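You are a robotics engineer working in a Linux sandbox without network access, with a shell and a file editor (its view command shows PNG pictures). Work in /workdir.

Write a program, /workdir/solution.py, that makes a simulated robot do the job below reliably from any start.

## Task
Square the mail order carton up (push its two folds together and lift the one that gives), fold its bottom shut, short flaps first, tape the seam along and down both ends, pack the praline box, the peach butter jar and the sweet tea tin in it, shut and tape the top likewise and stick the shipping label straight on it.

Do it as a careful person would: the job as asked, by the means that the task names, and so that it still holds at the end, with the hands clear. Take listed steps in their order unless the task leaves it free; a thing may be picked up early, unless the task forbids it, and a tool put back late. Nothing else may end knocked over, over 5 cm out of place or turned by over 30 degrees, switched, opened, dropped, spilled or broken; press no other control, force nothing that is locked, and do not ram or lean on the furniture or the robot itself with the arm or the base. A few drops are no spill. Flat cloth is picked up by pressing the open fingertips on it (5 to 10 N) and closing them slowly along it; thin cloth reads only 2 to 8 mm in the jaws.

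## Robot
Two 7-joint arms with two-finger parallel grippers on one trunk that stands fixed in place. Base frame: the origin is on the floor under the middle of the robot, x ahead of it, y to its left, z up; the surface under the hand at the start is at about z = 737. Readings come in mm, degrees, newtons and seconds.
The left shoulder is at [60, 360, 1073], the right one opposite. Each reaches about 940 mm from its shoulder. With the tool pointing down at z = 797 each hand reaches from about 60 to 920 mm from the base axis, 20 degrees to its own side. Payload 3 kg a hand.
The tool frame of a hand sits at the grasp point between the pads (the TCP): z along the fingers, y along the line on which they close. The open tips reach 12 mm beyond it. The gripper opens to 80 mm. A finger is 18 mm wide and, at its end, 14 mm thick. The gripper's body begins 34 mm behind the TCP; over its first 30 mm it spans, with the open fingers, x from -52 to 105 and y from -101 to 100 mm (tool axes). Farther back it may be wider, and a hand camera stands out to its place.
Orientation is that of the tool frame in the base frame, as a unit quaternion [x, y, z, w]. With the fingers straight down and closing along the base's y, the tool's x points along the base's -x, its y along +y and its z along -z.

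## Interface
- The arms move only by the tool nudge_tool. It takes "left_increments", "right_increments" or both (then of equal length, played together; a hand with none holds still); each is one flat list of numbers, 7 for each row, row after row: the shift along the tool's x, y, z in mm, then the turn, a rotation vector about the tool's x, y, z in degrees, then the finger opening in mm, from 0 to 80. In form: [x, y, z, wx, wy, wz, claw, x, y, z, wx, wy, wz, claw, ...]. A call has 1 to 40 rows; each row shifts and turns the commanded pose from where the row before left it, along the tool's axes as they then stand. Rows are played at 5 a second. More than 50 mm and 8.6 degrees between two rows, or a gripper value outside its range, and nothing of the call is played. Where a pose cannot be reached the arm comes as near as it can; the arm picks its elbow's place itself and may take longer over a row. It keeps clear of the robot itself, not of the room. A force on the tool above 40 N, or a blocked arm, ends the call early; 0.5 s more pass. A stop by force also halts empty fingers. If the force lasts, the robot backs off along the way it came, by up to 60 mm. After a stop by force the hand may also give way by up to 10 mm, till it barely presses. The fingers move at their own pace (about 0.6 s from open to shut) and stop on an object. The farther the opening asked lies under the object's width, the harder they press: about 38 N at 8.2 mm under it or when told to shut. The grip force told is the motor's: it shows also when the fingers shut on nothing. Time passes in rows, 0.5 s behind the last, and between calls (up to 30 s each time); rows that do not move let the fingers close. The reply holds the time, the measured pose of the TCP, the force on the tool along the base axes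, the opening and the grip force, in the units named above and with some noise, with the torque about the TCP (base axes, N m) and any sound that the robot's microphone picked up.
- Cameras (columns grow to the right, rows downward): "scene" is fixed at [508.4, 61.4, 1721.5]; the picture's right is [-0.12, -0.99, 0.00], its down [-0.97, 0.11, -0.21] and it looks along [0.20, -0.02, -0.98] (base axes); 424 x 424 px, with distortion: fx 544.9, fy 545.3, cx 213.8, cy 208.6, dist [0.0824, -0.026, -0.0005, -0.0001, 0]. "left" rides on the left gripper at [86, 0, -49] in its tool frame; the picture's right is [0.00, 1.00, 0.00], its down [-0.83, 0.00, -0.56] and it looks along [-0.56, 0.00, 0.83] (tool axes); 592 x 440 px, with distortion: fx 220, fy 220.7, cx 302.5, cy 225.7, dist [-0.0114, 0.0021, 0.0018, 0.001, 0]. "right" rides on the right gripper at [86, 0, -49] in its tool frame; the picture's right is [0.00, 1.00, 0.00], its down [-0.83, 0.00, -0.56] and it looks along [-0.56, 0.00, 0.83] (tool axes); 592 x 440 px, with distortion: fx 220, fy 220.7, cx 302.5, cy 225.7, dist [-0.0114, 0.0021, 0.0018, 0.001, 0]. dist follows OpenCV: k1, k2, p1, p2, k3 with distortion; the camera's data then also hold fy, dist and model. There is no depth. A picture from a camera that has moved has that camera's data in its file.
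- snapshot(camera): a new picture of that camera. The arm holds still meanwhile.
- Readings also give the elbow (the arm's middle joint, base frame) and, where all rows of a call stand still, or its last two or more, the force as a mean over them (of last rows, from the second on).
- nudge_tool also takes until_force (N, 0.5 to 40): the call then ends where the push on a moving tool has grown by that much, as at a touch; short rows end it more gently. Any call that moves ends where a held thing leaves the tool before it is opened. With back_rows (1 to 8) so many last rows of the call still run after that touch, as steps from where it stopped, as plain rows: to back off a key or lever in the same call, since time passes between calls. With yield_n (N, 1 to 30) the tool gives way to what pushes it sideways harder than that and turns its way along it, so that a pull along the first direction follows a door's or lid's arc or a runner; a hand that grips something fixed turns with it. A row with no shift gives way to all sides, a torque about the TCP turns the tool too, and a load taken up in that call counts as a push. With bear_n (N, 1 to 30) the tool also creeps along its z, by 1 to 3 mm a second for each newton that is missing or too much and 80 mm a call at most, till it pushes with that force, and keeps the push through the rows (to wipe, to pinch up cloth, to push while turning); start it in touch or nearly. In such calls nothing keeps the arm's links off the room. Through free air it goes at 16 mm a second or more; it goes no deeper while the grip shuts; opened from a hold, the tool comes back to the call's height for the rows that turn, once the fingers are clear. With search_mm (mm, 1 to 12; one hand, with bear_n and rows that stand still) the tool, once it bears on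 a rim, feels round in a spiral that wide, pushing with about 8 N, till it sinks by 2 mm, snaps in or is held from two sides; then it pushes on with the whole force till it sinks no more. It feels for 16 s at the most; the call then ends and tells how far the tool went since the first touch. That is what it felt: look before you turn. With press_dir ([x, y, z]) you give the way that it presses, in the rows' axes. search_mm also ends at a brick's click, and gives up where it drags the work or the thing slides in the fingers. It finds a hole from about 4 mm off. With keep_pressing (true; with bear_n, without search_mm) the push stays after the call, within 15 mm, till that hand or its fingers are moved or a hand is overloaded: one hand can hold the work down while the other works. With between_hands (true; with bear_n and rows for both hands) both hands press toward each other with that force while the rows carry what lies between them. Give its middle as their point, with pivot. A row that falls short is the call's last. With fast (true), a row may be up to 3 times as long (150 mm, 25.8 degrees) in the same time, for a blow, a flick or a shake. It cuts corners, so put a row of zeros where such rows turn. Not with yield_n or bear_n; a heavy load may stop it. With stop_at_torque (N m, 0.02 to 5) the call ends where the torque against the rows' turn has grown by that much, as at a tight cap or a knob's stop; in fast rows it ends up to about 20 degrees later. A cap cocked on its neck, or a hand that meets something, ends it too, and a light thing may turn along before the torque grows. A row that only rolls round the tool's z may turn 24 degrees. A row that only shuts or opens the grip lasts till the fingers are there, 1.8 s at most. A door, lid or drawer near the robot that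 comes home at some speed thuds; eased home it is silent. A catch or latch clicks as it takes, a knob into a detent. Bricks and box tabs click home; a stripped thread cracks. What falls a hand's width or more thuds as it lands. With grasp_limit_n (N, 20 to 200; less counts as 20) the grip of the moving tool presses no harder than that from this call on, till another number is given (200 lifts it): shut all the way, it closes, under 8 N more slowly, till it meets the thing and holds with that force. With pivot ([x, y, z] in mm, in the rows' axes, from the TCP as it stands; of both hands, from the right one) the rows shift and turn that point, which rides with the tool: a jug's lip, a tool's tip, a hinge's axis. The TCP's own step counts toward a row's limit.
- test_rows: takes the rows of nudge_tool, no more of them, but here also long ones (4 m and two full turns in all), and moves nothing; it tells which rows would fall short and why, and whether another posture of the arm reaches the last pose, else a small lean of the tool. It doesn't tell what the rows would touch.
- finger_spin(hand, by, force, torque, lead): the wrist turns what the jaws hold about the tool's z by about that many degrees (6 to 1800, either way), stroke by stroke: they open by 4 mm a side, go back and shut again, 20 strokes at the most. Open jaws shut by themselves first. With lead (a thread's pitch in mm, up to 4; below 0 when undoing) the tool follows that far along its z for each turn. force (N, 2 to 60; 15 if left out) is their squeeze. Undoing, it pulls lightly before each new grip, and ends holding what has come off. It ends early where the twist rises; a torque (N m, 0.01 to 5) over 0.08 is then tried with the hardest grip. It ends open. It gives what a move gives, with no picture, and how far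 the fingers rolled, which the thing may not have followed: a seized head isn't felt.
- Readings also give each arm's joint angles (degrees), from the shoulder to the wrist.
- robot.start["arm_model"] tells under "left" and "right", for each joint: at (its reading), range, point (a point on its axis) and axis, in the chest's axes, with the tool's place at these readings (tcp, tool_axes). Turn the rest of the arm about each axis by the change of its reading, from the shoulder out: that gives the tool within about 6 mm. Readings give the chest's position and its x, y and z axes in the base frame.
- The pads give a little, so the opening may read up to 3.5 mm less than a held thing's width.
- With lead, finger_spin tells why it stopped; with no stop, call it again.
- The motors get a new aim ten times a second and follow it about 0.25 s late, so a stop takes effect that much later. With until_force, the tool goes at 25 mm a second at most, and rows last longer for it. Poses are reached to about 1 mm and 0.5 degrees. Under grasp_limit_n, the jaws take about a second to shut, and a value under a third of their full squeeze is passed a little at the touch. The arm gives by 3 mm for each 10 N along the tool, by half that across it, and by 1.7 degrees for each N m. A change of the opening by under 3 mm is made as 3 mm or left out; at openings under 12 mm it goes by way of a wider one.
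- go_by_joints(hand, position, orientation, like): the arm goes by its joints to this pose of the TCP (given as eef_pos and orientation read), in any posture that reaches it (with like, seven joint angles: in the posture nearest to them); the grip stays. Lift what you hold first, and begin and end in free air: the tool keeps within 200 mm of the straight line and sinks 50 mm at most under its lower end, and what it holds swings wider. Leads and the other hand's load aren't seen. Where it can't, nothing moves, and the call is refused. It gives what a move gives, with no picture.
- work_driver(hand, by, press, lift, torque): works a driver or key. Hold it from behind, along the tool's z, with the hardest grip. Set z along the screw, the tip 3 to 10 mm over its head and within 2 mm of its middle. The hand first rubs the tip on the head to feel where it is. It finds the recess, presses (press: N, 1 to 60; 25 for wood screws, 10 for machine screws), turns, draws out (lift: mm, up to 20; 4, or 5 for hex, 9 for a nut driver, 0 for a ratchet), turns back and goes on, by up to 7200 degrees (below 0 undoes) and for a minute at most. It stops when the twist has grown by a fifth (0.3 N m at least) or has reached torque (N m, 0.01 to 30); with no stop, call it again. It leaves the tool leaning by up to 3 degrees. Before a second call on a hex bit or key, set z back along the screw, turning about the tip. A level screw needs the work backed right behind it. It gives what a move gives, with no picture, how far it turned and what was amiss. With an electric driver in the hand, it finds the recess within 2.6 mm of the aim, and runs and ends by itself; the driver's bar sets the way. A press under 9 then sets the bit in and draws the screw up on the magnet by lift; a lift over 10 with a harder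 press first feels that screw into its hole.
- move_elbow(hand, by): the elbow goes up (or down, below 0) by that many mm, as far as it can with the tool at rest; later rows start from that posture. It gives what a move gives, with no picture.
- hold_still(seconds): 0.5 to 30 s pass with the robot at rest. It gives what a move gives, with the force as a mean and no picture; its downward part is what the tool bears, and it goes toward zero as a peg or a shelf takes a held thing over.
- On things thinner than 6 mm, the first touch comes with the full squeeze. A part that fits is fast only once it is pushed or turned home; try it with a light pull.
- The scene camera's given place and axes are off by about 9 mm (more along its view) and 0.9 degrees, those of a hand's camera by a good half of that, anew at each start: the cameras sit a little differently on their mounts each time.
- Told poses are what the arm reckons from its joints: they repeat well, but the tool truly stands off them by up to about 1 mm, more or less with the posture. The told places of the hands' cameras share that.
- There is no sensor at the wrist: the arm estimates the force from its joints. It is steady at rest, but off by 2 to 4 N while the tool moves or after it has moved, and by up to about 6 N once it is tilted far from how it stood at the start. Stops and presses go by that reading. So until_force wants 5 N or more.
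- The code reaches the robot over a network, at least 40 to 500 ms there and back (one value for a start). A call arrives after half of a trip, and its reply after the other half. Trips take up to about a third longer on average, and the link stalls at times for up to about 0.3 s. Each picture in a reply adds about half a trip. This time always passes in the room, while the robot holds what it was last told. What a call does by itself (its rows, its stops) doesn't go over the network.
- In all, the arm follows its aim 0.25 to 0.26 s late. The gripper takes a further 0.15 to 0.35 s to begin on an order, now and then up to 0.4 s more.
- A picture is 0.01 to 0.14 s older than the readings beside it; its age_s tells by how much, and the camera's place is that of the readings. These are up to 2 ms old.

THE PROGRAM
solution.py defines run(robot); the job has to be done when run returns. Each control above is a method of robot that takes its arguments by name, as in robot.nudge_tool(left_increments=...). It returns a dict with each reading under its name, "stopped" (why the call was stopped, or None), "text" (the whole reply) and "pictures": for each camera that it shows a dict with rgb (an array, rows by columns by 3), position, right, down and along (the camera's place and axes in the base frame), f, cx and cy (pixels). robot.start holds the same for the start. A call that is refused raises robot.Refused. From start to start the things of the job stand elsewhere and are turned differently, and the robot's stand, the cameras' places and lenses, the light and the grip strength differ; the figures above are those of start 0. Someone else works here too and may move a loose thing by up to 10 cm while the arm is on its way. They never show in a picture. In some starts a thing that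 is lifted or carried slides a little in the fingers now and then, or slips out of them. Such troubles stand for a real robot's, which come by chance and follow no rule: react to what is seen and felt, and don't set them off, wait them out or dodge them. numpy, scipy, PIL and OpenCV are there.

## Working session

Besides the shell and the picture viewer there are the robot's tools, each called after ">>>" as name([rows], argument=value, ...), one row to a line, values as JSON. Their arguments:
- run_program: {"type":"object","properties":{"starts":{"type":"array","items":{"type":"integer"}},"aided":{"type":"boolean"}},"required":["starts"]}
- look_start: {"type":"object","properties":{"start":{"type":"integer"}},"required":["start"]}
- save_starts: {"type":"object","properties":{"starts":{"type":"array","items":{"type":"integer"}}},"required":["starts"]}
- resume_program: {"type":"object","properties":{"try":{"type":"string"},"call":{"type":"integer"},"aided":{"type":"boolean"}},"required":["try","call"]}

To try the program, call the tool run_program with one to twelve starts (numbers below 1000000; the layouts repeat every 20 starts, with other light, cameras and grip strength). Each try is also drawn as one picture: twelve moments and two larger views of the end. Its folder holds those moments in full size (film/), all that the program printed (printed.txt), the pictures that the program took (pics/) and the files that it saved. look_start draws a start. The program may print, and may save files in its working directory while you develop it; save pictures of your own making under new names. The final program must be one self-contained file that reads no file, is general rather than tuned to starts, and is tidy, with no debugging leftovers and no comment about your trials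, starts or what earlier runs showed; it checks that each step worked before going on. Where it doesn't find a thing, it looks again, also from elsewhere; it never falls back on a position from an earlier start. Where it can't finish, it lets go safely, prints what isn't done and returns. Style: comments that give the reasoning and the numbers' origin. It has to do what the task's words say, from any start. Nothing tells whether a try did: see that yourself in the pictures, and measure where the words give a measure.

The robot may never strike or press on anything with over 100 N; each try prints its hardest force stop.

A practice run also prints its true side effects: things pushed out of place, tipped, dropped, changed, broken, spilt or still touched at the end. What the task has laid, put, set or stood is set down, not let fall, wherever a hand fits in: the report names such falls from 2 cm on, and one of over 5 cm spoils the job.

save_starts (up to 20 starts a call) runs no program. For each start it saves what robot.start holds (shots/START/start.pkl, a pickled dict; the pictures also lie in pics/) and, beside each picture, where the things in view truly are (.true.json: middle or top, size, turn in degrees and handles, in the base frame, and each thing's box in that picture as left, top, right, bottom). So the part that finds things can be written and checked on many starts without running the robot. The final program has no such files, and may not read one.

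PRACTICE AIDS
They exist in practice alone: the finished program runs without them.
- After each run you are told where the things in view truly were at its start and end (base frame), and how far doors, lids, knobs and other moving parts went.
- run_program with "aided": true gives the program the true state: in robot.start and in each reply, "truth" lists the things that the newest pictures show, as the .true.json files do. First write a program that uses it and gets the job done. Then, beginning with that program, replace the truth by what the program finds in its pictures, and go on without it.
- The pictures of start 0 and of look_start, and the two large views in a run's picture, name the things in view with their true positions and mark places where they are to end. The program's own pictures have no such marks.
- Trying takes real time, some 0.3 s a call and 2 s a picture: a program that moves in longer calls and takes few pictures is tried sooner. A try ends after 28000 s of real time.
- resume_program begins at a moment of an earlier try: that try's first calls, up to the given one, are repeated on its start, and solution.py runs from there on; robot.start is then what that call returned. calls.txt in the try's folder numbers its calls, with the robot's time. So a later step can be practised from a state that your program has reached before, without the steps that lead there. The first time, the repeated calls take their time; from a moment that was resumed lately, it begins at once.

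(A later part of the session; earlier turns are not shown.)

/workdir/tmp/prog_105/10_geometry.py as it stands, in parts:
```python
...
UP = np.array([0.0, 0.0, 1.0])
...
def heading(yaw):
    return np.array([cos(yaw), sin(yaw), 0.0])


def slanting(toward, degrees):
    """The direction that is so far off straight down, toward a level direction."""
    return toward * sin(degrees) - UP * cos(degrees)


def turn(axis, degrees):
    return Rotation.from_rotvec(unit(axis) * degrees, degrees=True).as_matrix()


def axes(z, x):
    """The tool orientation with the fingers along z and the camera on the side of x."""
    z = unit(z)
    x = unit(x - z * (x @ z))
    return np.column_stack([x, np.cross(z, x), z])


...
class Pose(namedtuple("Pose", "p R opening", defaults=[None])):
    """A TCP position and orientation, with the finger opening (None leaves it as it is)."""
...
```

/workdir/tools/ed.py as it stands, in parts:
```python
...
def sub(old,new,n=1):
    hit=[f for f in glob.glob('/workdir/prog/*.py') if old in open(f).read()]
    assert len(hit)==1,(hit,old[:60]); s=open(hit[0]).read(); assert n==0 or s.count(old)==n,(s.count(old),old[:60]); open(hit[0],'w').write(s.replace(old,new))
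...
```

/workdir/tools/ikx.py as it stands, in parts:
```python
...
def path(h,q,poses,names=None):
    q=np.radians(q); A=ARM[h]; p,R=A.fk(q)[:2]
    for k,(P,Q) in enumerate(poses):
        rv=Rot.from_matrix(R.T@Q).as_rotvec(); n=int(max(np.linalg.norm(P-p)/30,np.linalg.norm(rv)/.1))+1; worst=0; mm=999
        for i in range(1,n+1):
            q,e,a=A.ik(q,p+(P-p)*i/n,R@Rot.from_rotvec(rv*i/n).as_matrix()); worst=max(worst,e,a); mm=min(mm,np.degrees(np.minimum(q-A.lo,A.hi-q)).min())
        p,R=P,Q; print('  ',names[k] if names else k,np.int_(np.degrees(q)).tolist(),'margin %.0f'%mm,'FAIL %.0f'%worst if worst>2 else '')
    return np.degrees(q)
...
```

```bash
cd /workdir && wc -l prog/*.py && sed -n 150,470p prog/40_job.py
```

```text
   180 prog/10_geometry.py
   225 prog/20_arms.py
   298 prog/30_vision.py
   357 prog/35_things.py
  1281 prog/40_job.py
    54 prog/90_run.py
   137 prog/dev.py
  2532 total
        for azimuth in (135, 100):
            end = self.tube(-40, -20, 50)
            views += self.arms.look({hand: viewpoint(hand, end, azimuth, 48, 380) for hand in hands})
            tube, support = self.tube.fitted(views)
            if support > 0.2:
                self.tube = tube
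                return tube
        raise Trouble("the carton cannot be made out")

    # ---------------------------------------------------------------------------------
    # After a mishap
    # ---------------------------------------------------------------------------------

    def back_off(self):
        """Put back what is carried, let go of the rest and draw both hands out of the way."""
        for hand in (RIGHT, LEFT):      # the gun leaves while the left hand still pins the carton
            self.arms.resync()
            if hand in self.arms.held and hand in self.taken_from:
                origin = self.taken_from[hand]
                self.travel(hand, origin, 16)
                self.put_down(hand, origin)
            self.taken_from.pop(hand, None)
            self.arms.release(hand, min(80, self.arms.pose(hand).opening + 14))
            if self.arms.aim[hand].p[2] < self.table_z + 280:
                with contextlib.suppress(Unreachable):
                    self.move({hand: self.arms.aim[hand].backed(38)}, 10)       # out from between the flaps
                self.move({hand: self.over(self.arms.aim[hand])}, 16)
        if self.spot:
            self.park()

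    def recover(self):
        """Free the hands and see anew where the things are."""
        self.back_off()
        if not self.spot:
            return
        if self.box:
            self.see_box(leeway=90)
        elif self.tube:
            self.see_tube()
        for good in self.goods:
            if good in self.on_table:
                self.recover_good(good)
        if not self.tube:
            self.survey()
        self.clear_spot(margin=-4)

    def recover_good(self, good):
        """Find a good that may have fallen: into the carton, onto its foot or onto its side."""
        for _ in range(4):
            found = self.seek(good, [good, self.toppled[good]])
            good.place = found.place
            self.park()
            if self.box and self.box.hinge == UPRIGHT and self.box.contains(good.place):
                self.on_table.remove(good)
            elif good is self.praline:      # too long to be gripped by its ends, it is packed as it lies
                good.shape, good.width, found.shape, found.width = found.shape, found.width, good.shape, good.width
            elif found is not good:
                self.stand_up(good)
                continue
            return
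        raise Trouble(f"the {good.name} does not stay upright")

    def take_fallen(self, thing, hand, pose, width):
        """Grip a fallen thing where it has just been found. One close view would not tell its stance."""
        self.travel(hand, pose)
        if not self.close_on(width, hand, pose, GENTLE):
            raise Trouble(f"the fallen {thing.name} cannot be gripped")

    def ways_to_stand_up(self, good, hand):
        """Ways (first pose, last pose, width held, place where it is left) for a toppled jar or tin.

        It is gripped 14 mm from its top, with the hand slanting over that end; after a quarter turn
        the hand slants the other way. Where that lacks room or reach, the good is first carried as it
        lies, by its sides or by its ends (65 mm), to a place that has them."""
        table = block((0, 900), (-1500, 1500), (-40, 0)).posed(self.edge.origin, self.edge.R)
        solids = self.obstacles(good) + [table]
        places = [place.shifted(0, 0, spun) for place in itertools.islice(self.free_places(good, []), 0, 120, 20)
                  for spun in (0, 90, -90, 180)]

        def fits(pose):
            return ease(hand, pose, solids) > 2

        turns = [axes(slanting(heading(180), slant), heading(camera))
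                 for slant in (45, 60, 30, 15) for camera in (180, 0)]
        by_its_top = [Pose(np.array([19, 0, 25]), R, 68) for R in turns]
        for grasp, place in itertools.product(by_its_top, places):
            start, end = good.place.pose(grasp), place.pose(Pose(52 * UP, turn(heading(90), -90) @ grasp.R, 68))
            if fits(start) and fits(end):
                yield start, end, good.width, place
        roomy = [place for place in places if any(fits(place.pose(grasp)) for grasp in by_its_top[:2])]
        for offset, askew, pitch, yaw in itertools.product((0, 10, 20), (0, 15, -15), (0, 25, 42, 55), range(0, 360, 90)):
            x = heading(yaw + askew)
            grasp = Pose(34 * UP - offset * x, axes(slanting(x, pitch), x), 80)
            if fits(start := good.place.pose(grasp)):
                yield from ((start, place.pose(grasp), 65 if yaw % 180 else good.width, place)
                            for place in roomy if fits(place.pose(grasp)))

    def stand_up(self, good):
        hand = self.hand_beside(good)
        for start, end, width, place in self.ways_to_stand_up(good, hand):
            swing = rolling_over(hand, start.raised(130).opened(0), end.raised(130).opened(0))
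            if self.can_fetch(hand, start, [*swing, end]):
                self.take_fallen(good, hand, start, width)
                self.move({hand: swing}, 20, 6)
                self.put_down(hand, end)
                good.place = place
                return
        raise Trouble(f"the {good.name} cannot be stood up where it lies")

    # ---------------------------------------------------------------------------------
    # Picking things up
    # ---------------------------------------------------------------------------------

    def obstacles(self, but, for_packing=False):
        """The blocks that the hands must miss: now, or once the carton stands ready for packing."""
        solids = [solid for thing in self.on_table if thing is not but for solid in thing.solids()]
        carton = Carton(self.box or self.spot, UPRIGHT, SPREAD) if for_packing else self.box or self.tube
        if carton:
            points = carton.local(carton.figure().points)
            solids.append(block(*zip(points.min(0), points.max(0))).posed(carton.origin, carton.R))
        return solids

    def grasps(self, good, for_packing):
        """Grasps in a good's own frame, by (offset from its middle, depth under its top, pitch).

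        For packing it is held by its very top, since the palm is wider than the carton and
        stays above the rim. The low praline box only gets down to the floor when it is held
        off-centre and hangs at a slant. For setting aside, any grasp that finds room will do."""
        if good is self.praline:
            styles = [(-29, -1, 23)]
            if not for_packing:
                styles += itertools.product((0, -20, 20, -35, 35), (8, -5), (0, 20, -20))
        else:
            styles = [(0, 4, 0)] if for_packing else list(itertools.product([0], (8, 0), range(-42, 43, 14)))
        for yaw in range(0, 360, {self.praline: 180, self.tin: 90, self.jar: 30}[good]):
            x = heading(yaw)
            for offset, depth, pitch in styles:
                yield Pose(offset * x + (good.size[2] - depth) * UP, axes(slanting(x, pitch), x), good.width + 15)

    def good_grasps(self, good, place, for_packing, margin=1.5):
        """The feasible (hand, grasp) pairs for a good at this place; the margin covers the error
        of that place. Roomy (up to 12 mm), upright, deep and central grasps come first."""
        solids, rated = self.obstacles(good, for_packing), []
        for hand, grasp in itertools.product(BOTH, self.grasps(good, for_packing)):
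            across_carton = hand * self.spot.local(place.origin)[1] < -160
            if not across_carton and (room := ease(hand, place.pose(grasp), solids)) > margin:
                merit = min(room, 12) - 4 * grasp.R[2, 2] - 0.3 * grasp.p[2] - 0.05 * np.linalg.norm(grasp.p[:2])
                rated.append((merit, hand, grasp))
        return [(hand, grasp) for _, hand, grasp in sorted(rated, key=lambda r: -r[0])]

    def stretched_grasps(self, good):
        """(hand, grasp) pairs for a good that an upright hand is far from reaching. The hand lies
        low, camera up, and takes it by its near half: as near its middle and as square as the
        arm's length allows. Fingers that close up to 20 degrees askew turn it into line."""
        solids = self.obstacles(good)
        if max(reach_left(hand, Pose(good.place.origin, axes(-UP, heading(0)))) for hand in BOTH) > -40:
            return
        for offset, askew, pitch, yaw, hand in itertools.product((0, 8, 16, 20, 24, 27), (0, 10, -10, 20, -20),
                                                                 (45, 55, 65, 72), range(0, 360, 90), BOTH):
            x = heading(yaw + askew)
            grasp = Pose((good.size[2] - 4) * UP - offset * x, axes(slanting(x, pitch), x), 80)
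            if ease(hand, good.place.pose(grasp), solids) > 0 and good.size[1 - yaw // 90 % 2] < 60:
                yield hand, grasp

    def over(self, pose):
        """The pose at travelling height, at least 60 mm above the carton as it now lies or stands."""
        return pose.raised(max(0, self.table_z + (300 if self.box else 220) - pose.p[2]))

    def way_over(self, hand, pose):
        return rolling_over(hand, self.over(self.arms.aim[hand]), self.over(pose))

    def travel(self, hand, pose, step=36):
        """Bring a hand over a pose. If its wrist would lock on the way, it goes by the joints,
        and 100 mm higher, because such a move may sink by 50 mm and swings the load."""
        for _ in range(2):
            way = self.way_over(hand, pose)
            if self.arms.reaches(hand, way):
                break
            with contextlib.suppress(Unreachable):
                self.move({hand: way[0].raised(100)}, step)
            # From a cramped posture some goals are refused; then one on the way there has to do.
            for posture, at, turned in itertools.product((ELBOW_UP, None), way[::-1], way[::-1]):
                if self.arms.go_by_joints(hand, at.raised(100)._replace(R=turned.R), posture):
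                    break
        self.move({hand: self.way_over(hand, pose)}, step, 6 if hand in self.arms.held else 8)

    def can_fetch(self, hand, pose, onward):
        return self.arms.reaches(hand, [*self.way_over(hand, pose), pose, *onward])

    def take(self, thing, choose, force):
        """Grip a thing; choose() gives the hand and the grasp for it where it now is. Someone may
        move it while the hand is on its way, so it is looked at twice on the way down. A shift
        by more than the open fingers' play of 8 mm calls for a new choice."""
        for _ in range(6):
            hand, grasp = choose()
            pose = thing.place.pose(grasp)
            self.travel(hand, pose)
            for height in (120, 35):
                self.move({hand: pose.raised(height)}, 20)
                found = self.locate(thing, self.arms.look({hand: []}), thing.place)
                planned, pose = pose, thing.place.pose(grasp)
                if not found or np.linalg.norm(pose.p - planned.p) > 8:
                    break
            else:
                if self.close_on(thing.width, hand, pose, force):
                    return hand, grasp
            self.move({hand: self.over(planned)}, 25)
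            self.see_again(thing, hand)
        raise Trouble(f"the {thing.name} cannot be gripped")

    def close_on(self, width, hand, pose, force):
        """Come down to the pose by feel and grip; tells whether the fingers have a thing of that width."""
        blocked = self.move({hand: [pose.raised(30), pose]}, 5, until_force=TOUCH)
        if not blocked and self.arms.grip(hand, force, width - 6, width + 6):
            self.taken_from[hand] = pose.opened(0)
            return True
        self.arms.release(hand, pose.opening)
        return False

    def put_down(self, hand, pose, leeway=np.inf):
        """Lower what the hand holds until it stands, and let go. That should be at this pose,
        but it may have slid down in the fingers, so the last 30 mm go by feel."""
        if self.arms.aim[hand].p[2] > pose.p[2] + 30:
            self.move({hand: pose.raised(30).opened(0)}, 15)
        self.move({hand: pose.raised(-1).opened(0)}, 4, until_force=TOUCH)
        if self.arms.pose(hand).p[2] > pose.p[2] + leeway:
            raise Trouble("something is in the way")
        self.arms.release(hand, self.arms.held[hand] + 14)      # as wide as there is room in the carton
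        del self.taken_from[hand]
        self.move({hand: self.arms.aim[hand].raised(40)}, 10)

    def pinch_flap(self, hand):
        if not self.arms.grip(hand, FIRM, 1.5, 6):              # one layer of the 3.5 mm board
            raise Trouble(f"the flap is not in the {NAME[hand]} hand's fingers")

    # ---------------------------------------------------------------------------------
    # Making room
    # ---------------------------------------------------------------------------------

    def make_room(self):
        """Choose where the carton is worked on, and set aside the goods that are in the way.

        The carton stands flush with the table's edge, where the arms best reach its far end,
        and between the robot's middle and its own first place. The feeder and the gun have to
        stay where they are, so the spot gives way to them."""
        fixed = np.vstack([solid.skin() for thing in (self.label, self.gun) for solid in thing.solids()])
        # What the turning carton, the palms beside it and their cameras sweep through.
        room = [block((-200, far), ys, (-500, 500))
                for far, ys in ((200, (-110, 110)), (115, (-290, 208)), (-10, (-370, 232)))]

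        def drawback(spot):
            y = spot.origin[1]
            margins = (clearance(spot.local(fixed), room),
                       # The gun reaches the far wall even if the carton creeps by 22 mm.
                       reach_left(RIGHT, gun_at(spot, 130, 200, 86)) - 22,
                       # A seam over 6 degrees to the right of the line from the robot locks the left wrist.
                       2 * (spot.yaw + 6 - 0.07 * y))
            detour = abs(y - 0.4 * self.flat.origin[1]) + 3 * abs(spot.yaw - self.edge.yaw)
            return detour - 5 * np.minimum(margins, 0).sum()

        spots = (self.edge.shifted(HALF_LENGTH + 3, y, yaw) for y in steps(-600, 600, 5) for yaw in range(0, -15, -2))
        self.spot = min(spots, key=drawback)
        self.clear_spot()

    def check_room(self):
        """See whether any goods have been moved, and if so into the hands' way."""
        goods = [good for good in self.goods if good in self.on_table]
        if not goods:
            return
        views = self.arms.look({hand: viewpoint(hand, self.spot(0, hand * 290, 30), 150, 22, 380) for hand in BOTH})
        for good in goods:
            if not self.locate(good, views, good.place):
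                self.seek(good)
        self.clear_spot(margin=-4)      # so that mere scatter of the measurement moves nothing

    def clear_spot(self, margin=0):
        """Set aside each good that the coming steps would hit, or that could not be packed from
        where it is. What is swept: (frame, x range, y range, least height above the table)."""
        swept = [(self.spot, (-140, 200), (-130, 135), 0),      # the carton while it is turned
                 (self.spot, (-145, 100), (-292, 212), 48),     # the palms beside it
                 (self.spot, (-66, -18), (-372, 234), 48),      # the cameras
                 (self.gun.place, (-85, 10), (-128, 94), 0)]    # the palm over the gun
        if not self.box:
            swept.append((self.spot, (-140, 115), (-280, 135), 0))      # the carton while it is squared
        if not self.tube:
            for fraction in np.linspace(0, 1, 4):
                place = self.flat.toward(self.spot.shifted(-17, -70), fraction)
                swept += [(place, (-122, 122), (-172, 172), 0),         # the flat carton on its way to the spot
                          (place, (-55, 5), (-200, 200), 0),            # the fingers at its folds
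                          (place, (-130, 80), (-200, 200), 48)]         # and the palms over them
        zones = [block(xs, ys, (lowest or -100, 500)).posed(place.origin, place.R) for place, xs, ys, lowest in swept]
        for good in (self.tin, self.jar, self.praline):         # tall ones first: they keep the palm off low ones
            if good in self.on_table and not (good.gap(zones) > margin
                                              and self.good_grasps(good, good.place, True, 5 + margin / 2)):
                self.set_aside(good, zones)

    def on_bare_table(self, good, place):
        """Whether a good would stand on bare table there, with 12 mm to spare all round."""
        length, width, _ = good.size / 2 + 12
        foot = place.origin + patch(-length, length, -width, width, 0) @ place.R.T
        bare = self.bare[TABLE_CELLS[1].searchsorted(foot[:, 1]), TABLE_CELLS[0].searchsorted(foot[:, 0])]
        return bare.mean() > 0.97 and self.edge.local(foot)[:, 0].min() > 0

    def free_places(self, good, zones):
        """Places on bare table from which a good can be packed later, the nearest first. An open
        finger needs 22 mm beside it, and the carton may end up 12 mm off the spot."""
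        others = self.obstacles(good)
        places = [Place(self.spot(x, y, 0), good.place.yaw + spun)
                  for x in steps(-65, 160, 15) for y in steps(-600, 600, 15) for spun in (0, 30, -30, 60, -60)]
        for place in sorted(places, key=lambda p: p.distance(good.place) + abs(p.yaw - good.place.yaw)):
            if (clearance(place.origin[None], zones + others) > 25 and self.on_bare_table(good, place)
                    and good.gap(zones, place) > 5 and good.gap(others, place) > 22
                    and self.good_grasps(good, place, True, 12)):
                yield place

    def pushes(self, good):
        """Ways (first pose, shift) to push a good square on one of its sides to where it can be
        gripped, the shortest first. With the fingertips 26 mm above the table the goods slide
        rather than tip. The fingers come down 6 mm from it, and may lean to miss its neighbours."""
        hand, solids, place = self.hand_beside(good), self.obstacles(good), good.place
        for distance, side in itertools.product(range(30, 160, 20), range(4)):
```

```bash
cd /workdir && cat tmp/g4.py; cat tools/topcov.py; cat tools/build.py; cat prog/dev.py
```

```text
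exec(open('/workdir/tools/dv.py').read())
st=pickle.load(open('/workdir/runs/105_start242/dev.pkl','rb'))['stages'][101][2]
Arms.__init__=lambda s,r:None; j=Job(None); j.table_z=st['z']; j.bare=st['bare']
for k in ('flat','edge','spot'): setattr(j,k,unpk(st[k]))
for k in ('praline','jar','tin','gun','label'): getattr(j,k).place=unpk(st[k])
r=Final('105_start242'); p,s=toppled_tin().shape.find([r.view(i) for i in (57,60,64)],r.z); print(p.origin,p.yaw,s)
for dx,dy,yaw in [(0,0,p.yaw)]+[(-20,-20,y) for y in range(0,360,45)]:
    j.tin.place=Place(p.origin+[dx,dy,0],yaw); t=time.time(); w=next(j.ways_to_stand_up(j.tin,LEFT),None)
    print(round(yaw),w and (np.round(w[0].R[:,2],2).tolist(),np.int_(w[1].p).tolist(),w[2]),round(time.time()-t,1))
import sys,os; sys.path.insert(0,'/workdir/tools'); os.chdir('/workdir')
from far import *
def one(n):
    st=pickle.load(open(f'shots/{n}/start.pkl','rb')); T=truth(n); m=M(st); job=Job(m); z=job.table_z=T['praline box']['foot_top_z'][0]
    if n==0: T['mail order carton']=dict(centre=[734,2],yaw=-108)
    P=lambda k,d=0:Place([*T[k]['centre'][:2],z],T[k]['yaw']+d); c=P('mail order carton',90); e=EDGE[n]
    job.label.place=P('shipping label',90)
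    for g in job.goods: g.place=P(g.name)
    job.flat=c.shifted(0,-70); job.edge=Place([e[0],e[1],z],e[2]); job.gun_home=job.gun.place=P('red tape gun') if 'red tape gun' in T else Place([*GUN[n][:2],z],GUN[n][2])
    job.clear_spot=lambda:0; job.make_room(); rg=np.random.default_rng(n); out=[]
    table = block((0, 900), (-1500, 1500), (-40, 0)).posed(job.edge.origin, job.edge.R)
    for g in (job.tin,job.jar):
        p0=g.place; S=job.obstacles(g)+[table]; k=0; hand=job.hand_beside(g)
        while k<12:
            p=Place(p0.origin+[*rg.normal(0,35,2),0],rg.uniform(0,360))
            if job.toppled[g].gap(S[:-1],p)<0 or job.edge.local(p.origin)[0]<10: continue
            k+=1; f=lambda gr,mg=2:ease(hand,p.pose(gr),S)>mg
            def fam(leans,zs,mg=2): return any(f(Pose(h*UP-o*heading(y+a),turn(heading(y+a),l)@axes(slanting(heading(y+a),pi),heading(y+a)),80 if y%180 or a else 62),mg) for l in leans for h in zs for o in (0,10,20) for a in (0,15,-15) for pi in (0,25,42,55) for y in range(0,360,90))
            lv=0 if any(f(Pose(np.array([19,0,25]),axes(slanting(heading(180),s),heading(c)),68)) for s in (45,60,30,15) for c in (180,0)) else 1 if fam([0],[34]) else 2 if fam([0],[44]) else 3 if fam([15,-15],[40]) else 4
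            out.append((n,g is job.jar,lv))
    return out
if __name__=='__main__':
    from multiprocessing import Pool
    A=np.array(sum(Pool(2).map(one,range(20)),[]))
    for j in (0,1): print('jar' if j else 'tin',np.bincount(A[A[:,1]==j,2],minlength=5))
    print('layout 2',np.bincount(A[(A[:,0]==2)&(A[:,1]==0),2],minlength=5))
"""build.py [final] [last=N] [cheat=1] [resume=RUN:STAGE]"""
import sys,glob,pickle,zlib,base64
A=dict(a.split('=') if '=' in a else (a,1) for a in sys.argv[1:])
src=''.join(open(f).read() for f in sorted(glob.glob('/workdir/prog/[0-9]*.py')))
if 'final' not in A:
    R=None
    if 'resume' in A:
        run,st=A['resume'].split(':'); s=pickle.load(open(f'/workdir/runs/{run}/dev.pkl','rb'))['stages'][int(st)]; s=(s[0]+(s[0]>8 and int(run[:3])<=80),*s[1:]); print('resume',run,'call',s[1]); R=base64.b64encode(zlib.compress(pickle.dumps(s))).decode()
    src+=open('/workdir/prog/dev.py').read()+f"MOCK=None; LAST={A.get('last',99)}; CHEAT={A.get('cheat',0)}; RESUME={R!r}\n"
    if 'extra' in A: src+=open(A['extra']).read()
open('/workdir/solution.py','w').write(src)


# ---------------------------------------------------------------- development only
import pickle, traceback, base64, zlib, time
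SGN=1; LOG=open('log.txt','w')
def log(*a):
    print(*[np.round(x,1).tolist() if isinstance(x,(np.ndarray,float)) else x for x in a],file=LOG,flush=True)
class Spy:
    def __init__(s,robot,n):
        s.r=robot; s.start=robot.start; s.Refused=robot.Refused; s.n=n; s.truth={}; s.hist=[]; s.job=None; s.last={}; s.npic=0; s.take(robot.start)
    def take(s,r):
        s.now={t['name'].replace('mail order carton ','').replace('mail order ',''):t for t in r.get('truth',[])}; s.truth.update(s.now)
    def state(s):
        T=s.now; g=lambda k:('%.0f'%T[k]['now'] if k in T else '?')
        if not T: return ''
        o='w%s'%g('left wall')
        for e in('bottom','top'): o+=' %s[%s]'%(e[0],' '.join(g(f'{w} {e} flap') for w in('left','right','front','back')))
        if 'inside' in T: o+=' in%s y%.0f'%(np.int_(T['inside']['top']).tolist(),T['inside']['yaw'])
        if 'red tape gun' in T and s.job.gun_astray: o+=' G%s %.0f %s'%(np.int_(T['red tape gun']['centre']).tolist(),T['red tape gun']['yaw'],T['red tape gun']['tilt'])
        return o
    def events(s,r,where):
        # in-hand slides and things that move by themselves
        if 'left_eef_pos' not in r: return
        for k,t in s.now.items():
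            if not any(x in k for x in('praline','jar','tin','gun','feeder','shipping')): continue
            c=np.array(t['centre']); key=k,0
            for h in BOTH:
                n=NAME[h]; p=np.array(r[n+'_eef_pos'])
                if r[n+'_grip_force']>8 and np.linalg.norm(c-p)<70: c=(c-p)@Rotation.from_quat(r[n+'_orientation']).as_matrix(); key=k,h; break
            old=s.last.get(k)
            if old and old[0]==key:
                if np.linalg.norm(c-old[1])<(4 if 'ship' not in k else 30): continue
                log('!!',s.n,where,k,'in hand' if key[1] else 'moved',c-old[1],'tilt',t.get('tilt'))
            s.last[k]=key,c
    def __getattr__(s,name):
        def f(**k):
            r=getattr(s.r,name)(**k); s.n+=1; s.take(r)
            st=[x for x in traceback.extract_stack()[:-1] if hasattr(Job,x.name)]
            where=f'{st[-1].name}:{st[-1].lineno}' if st else ''
            if name=='snapshot': s.npic+=1
            elif name=='test_rows':
                if any('fall short' in x for x in r): log(f'#{s.n}',where,r['text'][:200])
            else:
                o=f"#{s.n} {where} {name[:2]} t{r['time_s']:.0f} "
                for h in BOTH:
                    n=NAME[h]; o+=f"{n[0]}{np.int_(np.round(np.array(r[n+'_eef_pos'])-s.job.arms.aim[h].p)).tolist()}F{np.int_(np.round(r[n+'_contact_force'])).tolist()}w{r[n+'_grip_width']:.0f} "
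                ex={k[:28]:str(v)[:110] for k,v in r.items() if not(k.startswith(('left_','right_','chest','stopped in')) or 'joints allow' in k or k in('stops so far','text','time_s','truth','pictures','arm_model')) and v}
                log((o+s.state()).replace(', ',','),ex or '')
            s.events(r,where)
            s.hist.append((s.n,where,name,{k:v for k,v in r.items() if k!='pictures'}))
            return r
        return f
def run(robot):
    first,n0,state=pickle.loads(zlib.decompress(base64.b64decode(RESUME))) if RESUME else (0,0,None)
    spy=Spy(robot,n0); job=spy.job=Job(spy); shots=[]; fits=[]; stages={}
    def pk(p): return None if p is None else (type(p).__name__,{k:v for k,v in vars(p).items()})
    def unpk(d):
        if d is None: return None
        p=object.__new__(globals()[d[0]]); vars(p).update(d[1]); return p
    things=('praline','jar','tin','gun','label'); places=('flat','edge','spot','tube','box','gun_home')
    pre=None
    if state:
        job.table_z=state['z']; job.arms.mounts=state['mounts']
        job.bare=state.get('bare')
        for k in places: setattr(job,k,unpk(state.get(k)))
        for k in things: getattr(job,k).place=unpk(state[k])
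        job.on_table=[getattr(job,k) for k in state['on']]
        if 'PRE' in globals(): pre=PRE
    pic=Arms.picture
    def picture(s,hand):
        v=pic(s,hand); v.index=len(shots)
        if not MOCK: shots.append(dict(hand=hand,tool=tuple(v.tool),mount=s.mounts[hand],call=spy.n,truth=spy.now,pic=dict(position=v.told_position,right=v.told_axes[:,0],down=v.told_axes[:,1],along=v.told_axes[:,2],f=v.focal[0],fy=v.focal[1],cx=v.middle[0],cy=v.middle[1],dist=v.dist)))
        return v
    Arms.picture=picture
    def truth_of(views):
        T={}
        for v in views: T.update(shots[v.index]['truth'])
        return T
    def wrapfit(cls,name):
        old=getattr(cls,name)
        def f(s,views,*a,**k):
            t=time.time(); p,sup=old(s,views,*a,**k); T=truth_of(views); o=''
            if cls is Carton:
                o=f"c{p.corner:.0f} {[round(x) for x in p.angles.values()]}"
                if 'inside' in T:
                    w=next((T[k]['now'] for k in('left wall','right wall') if k in T),90); mid=np.array(T['inside']['top'])+np.sign(cos(T['inside']['yaw']))*SGN*71.7*cos(w)*p.ex; e=p.local(mid)[:2]; o+=f" err{np.round(e,1).tolist()} {wrap(T['inside']['yaw']-p.yaw,180):.1f}"
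                    spy.now=T; o+=' '+spy.state()
                    if CHEAT and (np.linalg.norm(e)>4 or sup<.25):
                        p=Carton(Place([*mid[:2],p.origin[2]],wrap(T['inside']['yaw'],180)),s.hinge,s.angles.values()); o+=f' CHEAT s{sup:.2f}'; sup=1
            elif cls is Tube:
                o=f"a{p.angle:.1f}"
                if 'carton' in T: o+=f" err{np.round(p.local(np.array(T['carton']['centre']))[:2],1).tolist()} {wrap(T['carton']['yaw']+90-p.yaw):.1f} wall {T.get('left wall',T.get('right wall',{})).get('now')}"
            nm=cls.__name__ if cls is not Shape else next((k for k in things if getattr(job,k).shape is s),'shape')
            if nm in things:
                t_=next((v for k_,v in T.items() if getattr(job,nm).name in k_),None)
                if t_: o=f"err{np.round(p.local(np.array(t_['centre']))[:2],1).tolist()} {wrap(t_['yaw']-p.yaw,90):.1f} tilt{t_['tilt']}"
            log('  FIT',nm,[v.index for v in views],p.origin,float(p.yaw),f's{sup:.2f}',o,f'{time.time()-t:.1f}s')
            fits.append(dict(kind=nm,views=[v.index for v in views],guess=pk(s) if cls is not Shape else None,args=[pk(x) if isinstance(x,Place) else x for x in a],got=pk(p),sup=sup,stage=stage))
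            return p,sup
        setattr(cls,name,f)
    ts=Carton.tape_support
    def tape_support(s,views):
        r={'m':1} if MOCK else ts(s,views); log('  TAPE',[v.index for v in views],[round(float(x),2) for x in r.values()]); return r
    Carton.tape_support=tape_support
    ro=roller_offset
    def ro2(v,m,a):
        r=ro(v,m,a); log('  ROLLER',v.index,r[0],f's{r[1]:.2f}'); return r
    globals()['roller_offset']=ro2
    if MOCK: MOCK(globals(),job)
    else: wrapfit(Carton,'fitted'); wrapfit(Tube,'fitted'); wrapfit(Shape,'find')
    def save(key):
        stages[key]=(stage,spy.n,dict(z=job.table_z,bare=job.bare,mounts=job.arms.mounts,on=[k for k in things if getattr(job,k) in job.on_table],**{k:pk(getattr(job,k)) for k in places},**{k:pk(getattr(job,k).place) for k in things}))
        pickle.dump(dict(stages=stages),open('dev.pkl','wb'))
    def tb(e): return [f'{x.name}:{x.lineno}' for x in traceback.extract_tb(e.__traceback__)][1:]
    def spied(f):
        def g(job):
            try: f(job)
            except Exception as e:
                log('== TROUBLE',repr(e)[:120],tb(e))
                if 100+stage not in stages: save(100+stage)
                if MOCK: raise KeyboardInterrupt
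                raise
        return g
    Job.recover=spied(Job.recover); skew=Job.label_skew
    def label_skew(s):
        x=0 if MOCK else skew(s); log('  SKEW',float(x)); return x
    Job.label_skew=label_skew
    try:
        for stage in range(first,min(LAST+1,len(STEPS)-2*bool(MOCK))):
            save(stage); task,step=STEPS[stage]
            log('== STAGE',stage,step.__name__,'call',spy.n)
            if pre and stage==first: pre(job)
            if not attempt(job,task,spied(step)): log('== GAVE UP',task); job.back_off(); break
        else: log('== DONE')
    except BaseException as e:
        log('== FAILED',repr(e)[:200],tb(e))
    pickle.dump(dict(hist=spy.hist,shots=shots,fits=fits,stages=stages,mounts=job.arms.mounts),open('dev.pkl','wb'))
```

```bash
cd /workdir && export OMP_NUM_THREADS=1 && cat tools/ed.py && python - <<'E'
import sys; sys.path.insert(0,'tools'); from ed import *
sub('''        for offset, askew, pitch, yaw in itertools.product((0, 10, 20), (0, 15, -15), (0, 25, 42, 55), range(0, 360, 90)):
            x = heading(yaw + askew)
            grasp = Pose(34 * UP - offset * x, axes(slanting(x, pitch), x), 80)
''','''        for lean, offset, askew, pitch, yaw in itertools.product((0, 15, -15), (0, 10, 20), (0, 15, -15),
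                                                                 (0, 25, 42, 55), range(0, 360, 90)):
            x = heading(yaw + askew)
            grasp = Pose((40 if lean else 34) * UP - offset * x, turn(x, lean) @ axes(slanting(x, pitch), x),
                         80 if yaw % 180 or askew else 62)
''',1)
E
python tools/build.py && python tmp/g4.py; grep -n "def toppled_tin" -A22 prog/35_things.py; grep -n "def toppled_jar" -A22 prog/35_things.py; cat prog/90_run.py
```

```text
"""tiny edit helper: sub(file, old, new)"""
import glob
def sub(old,new,n=1):
    hit=[f for f in glob.glob('/workdir/prog/*.py') if old in open(f).read()]
    assert len(hit)==1,(hit,old[:60]); s=open(hit[0]).read(); assert n==0 or s.count(old)==n,(s.count(old),old[:60]); open(hit[0],'w').write(s.replace(old,new))
def method(name,new,indent=4):
    """replace a whole def (up to the next line with the same or less indentation)"""
    import re
    head='\n'+' '*indent+f'def {name}('
    hit=[f for f in glob.glob('/workdir/prog/[0-9]*.py') if head in open(f).read()]; assert len(hit)==1,(name,hit)
    s=open(hit[0]).read(); assert s.count(head)==1,name; a=s.index(head)+1
    m=re.search(r'\n+(?= {0,%d}[^ \n])|\n*\Z'%indent,s[a:]); open(hit[0],'w').write(s[:a]+new.strip('\n')+s[a+m.start():])
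[937.  175.  743.4] 342.07667082791875 0.5492930365598516
342 None 11.8
0 None 15.1
45 None 14.5
90 None 16.2
135 ([0.71, 0.41, -0.57], [780, 421, 777], 65) 15.4
180 ([0.65, 0.17, -0.74], [806, 180, 777], 47) 15.5
225 ([0.71, 0.41, -0.57], [712, 191, 777], 47) 14.9
270 ([0.6, 0.36, -0.72], [787, 185, 783], 65) 15.5
315 ([0.48, -0.01, -0.88], [717, 210, 783], 47) 14.3
54:def toppled_tin():
55-    """On its side, with the lid toward x."""
56-    can, lid = block((-32.5, 25.5), (-23.6, 23.6), (1, 48)), block((25.5, 32.5), (-24.7, 24.7), (0, 49.4))
57-    shape = Shape([rectangle(-32.5, 25.5, -23.6, 23.6, 48), rectangle(25.5, 32.5, -24.7, 24.7, 48)],
58-                  np.arange(0, 360, 6), [(red, patch(-28, 20, -20, 20, 48)), (gold, patch(27, 31, -20, 20, 48))],
59-                  figure(can.edges() + lid.edges(), [can, lid]))
60-    return Thing("sweet tea tin", shape, [standing(67, 51, 51)], width=47, least_support=0.35)
61-
62-
63-def toppled_jar():
64-    """On its side, with the lid toward x. The rims are those of its foot, shoulder and lid."""
65-    rims = [[(x, y, 24 + z) for y, z, _ in circle(0, 0, 0, radius)]
66-            for x, radius in ((-31, 22), (10, 23), (22, 21.5), (32, 21.5))]
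67-    whole = figure(rims + [[(-31, y, 24), (10, y, 24)] for y in (-24, 24)], [block((-31, 32), (-17, 17), (0, 41))])
68-    shape = Shape([rectangle(-32, 10, -24, 24, 24), rectangle(22, 32, -21.5, 21.5, 24)], np.arange(0, 360, 10),
69-                  [(gold, patch(24, 30, -16, 16, 38))], whole, sectors=12)
70-    return Thing("peach butter jar", shape, [standing(66, 50, 50)], width=45, least_support=0.28)
71-
72-
73-def tape_gun():
74-    """It lies on its side: x runs from the handle over the roll to the roller."""
75-    shape = Shape([circle(37.3, 9.1, 53.6, 53.8), circle(37.3, 9.1, 53.6, 37.5), circle(142.3, -50.8, 54.8, 11.8),
76-                   rectangle(-150, -24, -27, -7, 45)], np.arange(-90, 91, 2),
63:def toppled_jar():
64-    """On its side, with the lid toward x. The rims are those of its foot, shoulder and lid."""
65-    rims = [[(x, y, 24 + z) for y, z, _ in circle(0, 0, 0, radius)]
66-            for x, radius in ((-31, 22), (10, 23), (22, 21.5), (32, 21.5))]
67-    whole = figure(rims + [[(-31, y, 24), (10, y, 24)] for y in (-24, 24)], [block((-31, 32), (-17, 17), (0, 41))])
68-    shape = Shape([rectangle(-32, 10, -24, 24, 24), rectangle(22, 32, -21.5, 21.5, 24)], np.arange(0, 360, 10),
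69-                  [(gold, patch(24, 30, -16, 16, 38))], whole, sectors=12)
70-    return Thing("peach butter jar", shape, [standing(66, 50, 50)], width=45, least_support=0.28)
71-
72-
73-def tape_gun():
74-    """It lies on its side: x runs from the handle over the roll to the roller."""
75-    shape = Shape([circle(37.3, 9.1, 53.6, 53.8), circle(37.3, 9.1, 53.6, 37.5), circle(142.3, -50.8, 54.8, 11.8),
76-                   rectangle(-150, -24, -27, -7, 45)], np.arange(-90, 91, 2),
77-                  [(red, patch(-145, -30, -24, -10, 40)), (red, patch(15, 60, -14, 32, 53))])
78-    bodies = [block((-17, 91), (-45, 63), (0, 58)), block((-153, -17), (-28, -6), (0, 47)),
79-              block((91, 155), (-63, -20), (0, 58))]       # roll, handle, nose
80-    return Thing("tape gun", shape, bodies, width=22, least_support=0.4)
81-
82-
83-class FallenGun(Thing):
84-    """The tape gun as it may lie after a fall: rolled about its handle, and pitched until the
85-    handle's end is on the table. It is sought by the upper face of its red handle."""


# ======================================================================================
# The run
# ======================================================================================

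STEPS = (("find the things", Job.survey),
         ("make room for the carton", Job.make_room),
         ("open the carton", Job.open_carton),
         ("square it up", Job.square_carton),
         ("stand it up", Job.stand_carton_up),
         ("see it stand bottom up", Job.see_box),
         ("fold the short bottom flaps", Job.fold_short_bottom_flaps),
         ("fold the long bottom flaps", Job.fold_long_bottom_flaps),
         ("tape the bottom", Job.tape),
         ("have the tape gun out of the way", Job.retrieve_gun),
         ("turn the carton over", Job.turn_over),
         ("see it stand upright", Job.see_box),
         ("spread the top flaps", Job.spread_top),
         ("pack the goods", Job.pack),
         ("fold the short top flaps", Job.fold_short_top_flaps),
         ("fold the long top flaps", Job.fold_long_top_flaps),
         ("tape the top", Job.tape),
         ("lay the label on", Job.lay_label),
         ("press the label down", Job.dab_label),
         ("see the label sit straight", Job.check_label),
         ("leave the tape gun in its place", Job.retrieve_gun))
ATTEMPTS = 5                            # for each step: chance mishaps hardly come five times in a row


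def attempt(job, task, step):
    """Do a step; after a mishap, take stock and do it again. Tells whether it got done."""
    for count in range(ATTEMPTS):
        try:
            if count:
                job.recover()
            step(job)
            return True
        except Exception as mishap:     # a refused call or a useless picture counts like any Trouble
            print(f"Trying to {task}: {mishap}.")
    return False


def run(robot):
    job = Job(robot)
    for index, (task, step) in enumerate(STEPS):
        if not attempt(job, task, step):
            print("Not done:", "; ".join(task for task, _ in STEPS[index:]))
            try:
                job.back_off()
            except (Trouble, robot.Refused) as mishap:
                print(f"The hands could not be drawn clear: {mishap}.")
            return
    print("The parcel is packed, taped and labelled.")
```

```bash
cd /workdir && sed -n 1165,1285p prog/40_job.py; grep -n "STAGE 13" -A60 runs/105_start242/log.txt | cut -c1-200 | head -5; ls runs | tail -15
```

```text
    def see_label(self):
        """Look at the label from close by, until it shows where it was expected."""
        for _ in range(4):
            before = self.label.place
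            views = self.arms.look({LEFT: [self.parked(LEFT), viewpoint(LEFT, before(-20, 0, 75), 150, 50, 230)]})
            if not self.locate(self.label, views, before):
                self.seek(self.label)
            elif before.distance(self.label.place) < 8:
                return
        raise Trouble("the label cannot be made out on its feeder")

    def peeling(self):
        """The poses before the label, pinching its free end (which has no glue), and with the
        label drawn its own length up and back off the feeder. The fingers dip by 35 degrees to
        keep the wrist above the table."""
        place = self.label.place
        pinch = Pose(place(-44.5, 0, 92), axes(slanting(place.ex, 55), place.ey), 40)
        return pinch.moved(-40 * place.ex - 7 * UP), pinch, pinch.moved(58 * UP - 89 * place.ex).opened(0)

    def make_way_to_label(self):
        """The hand comes at the label low down. If the parcel is within 10 mm of its way, push it
        along the table's edge with two spread fingers, which keep it from turning."""
        before, pinch, peeled = self.peeling()
        swept = np.vstack([hand_points(pose) for pose in (before, pinch, pinch.toward(peeled, 0.5), peeled)])
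        for _ in range(3):
            box = self.see_box(SHUT)
            parcel = standing(2 * HALF_LENGTH, 2 * HALF_WIDTH, box.top)
            if parcel.gap(box.local(swept)) > 10:
                return
            shift = next(s for s in itertools.count(0, 5) if parcel.gap(box.local(swept + s * self.edge.ey)) > 22)
            beside = tip_at(box(0, HALF_WIDTH + 12, 64), leaning(box, LEFT, 15), 80, -1)
            self.move({LEFT: [beside.raised(120), beside.raised(55)], RIGHT: self.parked(RIGHT)})
            self.move({LEFT: [beside, beside.moved(-(shift + 10) * self.edge.ey)]}, 5)
            self.box = Carton(Place(box.origin - shift * self.edge.ey, box.yaw), UPRIGHT, SHUT)
            self.move({LEFT: self.arms.aim[LEFT].moved(20 * box.ey + 120 * UP)}, 15)
        raise Trouble("the parcel stays in the way to the label")

    def peel_label(self):
        before, pinch, peeled = self.peeling()
        self.arms.set_posture(LEFT, ELBOW_OUT)
        self.move({LEFT: before.raised(100)})
        self.move({LEFT: before}, 10)
        # The closing fingers tilt the label's end up, so the hand rises with it.
        self.move({LEFT: [pinch.raised(-below).opened(12 + 4 * below) for below in range(7, -1, -1)]}, 5)
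        if not self.arms.grip(LEFT, HARDEST, -1, 2):
            raise Trouble("the fingers do not shut on the label")
        self.move({LEFT: peeled}, 4)

    def label_skew(self):
        """Paper is too thin to be felt in the fingers, so the right camera checks that it hangs
        there, and at what angle. That is good to 3 degrees, so under 6 counts as straight."""
        tool = self.arms.pose(LEFT)

        def hanging(x):
            aside, out, skew, droop = x
            R = tool.R @ turn([0, 1, 0], skew) @ turn([1, 0, 0], droop)
            return HANGING_LABEL.posed(tool.p + tool.R @ [aside, 0, out], R)

        for azimuth in (75, 95):
            views = self.arms.look({RIGHT: viewpoint(RIGHT, tool.backed(-60).p, azimuth, 60, 260)})
            fits = [refine(views, hanging, [0, 0, skew, droop], [2, 2, 2, 3])
                    for skew in (-10, 0, 10) for droop in (0, 10)]
            (_, _, skew, _), support = max(fits, key=lambda fit: fit[1])
            if support > 0.35:
                return skew if abs(skew) > 6 else 0
        raise Trouble("the label is not in the fingers")

    def label_place(self):
        """As on the instruction sheet, the label belongs lengthwise beside the seam."""
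        return Place(self.box(0, -33, self.box.top), self.box.yaw)

    def lay_label(self):
        """Set the label's far end on the carton and swing the rest down about it."""
        self.see_label()
        self.make_way_to_label()
        self.see_label()
        self.peel_label()
        box, middle = self.box, self.label_place()

        def laying(angle, skew=0):
            # The first 28 mm of the label follow the fingers, which dip by 50 degrees; the other
            # 78 mm lean on its far end at this angle.
            R = axes(slanting(box.ex, 40), box.ey) @ turn([0, 1, 0], -skew)
            return Pose(middle(55 - 78 * cos(angle) - 28 * cos(50), 0, 78 * sin(angle) + 28 * sin(50)), R)

        aside = self.parked(RIGHT).moved(-80 * box.ey)
        self.move({LEFT: [self.arms.aim[LEFT].raised(90), laying(59).raised(27)], RIGHT: aside}, 20)
        skew = self.label_skew()
        self.move({LEFT: laying(59, skew).raised(27), RIGHT: aside})
        self.move({LEFT: laying(59, skew)}, 5)
        self.move({LEFT: [laying(a, skew) for a in steps(59, 1, 5)]})
        self.arms.release(LEFT, 14)
        clear = laying(1, skew).backed(25)      # the lower finger slides out from under the label's end
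        self.move({LEFT: clear}, 3)
        self.move({LEFT: [clear.raised(100), clear.moved(200 * UP + 250 * box.ey), self.parked(LEFT)]})

    def dab_label(self):
        """Four dabs (10 N) with the shut fingertips, 28 mm across, cover the label's length."""
        middle = self.label_place()
        dabs = [tip_at(middle(x, 0, 0), leaning(middle, RIGHT, 0)) for x in (39, 13, -13, -39)]
        self.move({RIGHT: dabs[0].raised(66)})
        for dab in dabs:
            self.move({RIGHT: dab.raised(12)}, 9)
            self.arms.press(RIGHT, dab, 5)
            self.move({RIGHT: dab.raised(12)}, 9)
        self.move({RIGHT: dabs[-1].raised(96)})

    def check_label(self):
        """Its outline and its white paper have to show on the parcel. This also leaves the hands clear."""
        box = self.see_box()
        views = [self.arms.picture(hand) for hand in BOTH]
        top = Place(box(0, 0, box.top), box.yaw)
        place, support = STUCK_LABEL.find(views, top.origin[2], top)
        paper = place.origin + LABEL_FACE @ place.R.T
        if support < 0.4 or max(view.sample(view.tint(grey), paper).mean() for view in views) < 0.5:
            raise Trouble("the label does not show on the carton")
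        if abs(wrap(place.yaw - box.yaw, 180)) > 5:
            raise Trouble("the label is crooked")
102_start211
103_start200
104_start235
105_start240
105_start241
105_start242
105_start243
105_start244
105_start245
105_start246
105_start247
105_start248
105_start249
106_start242
107_start240grep: runs/105_start242/log.txt: No such file or directory
```

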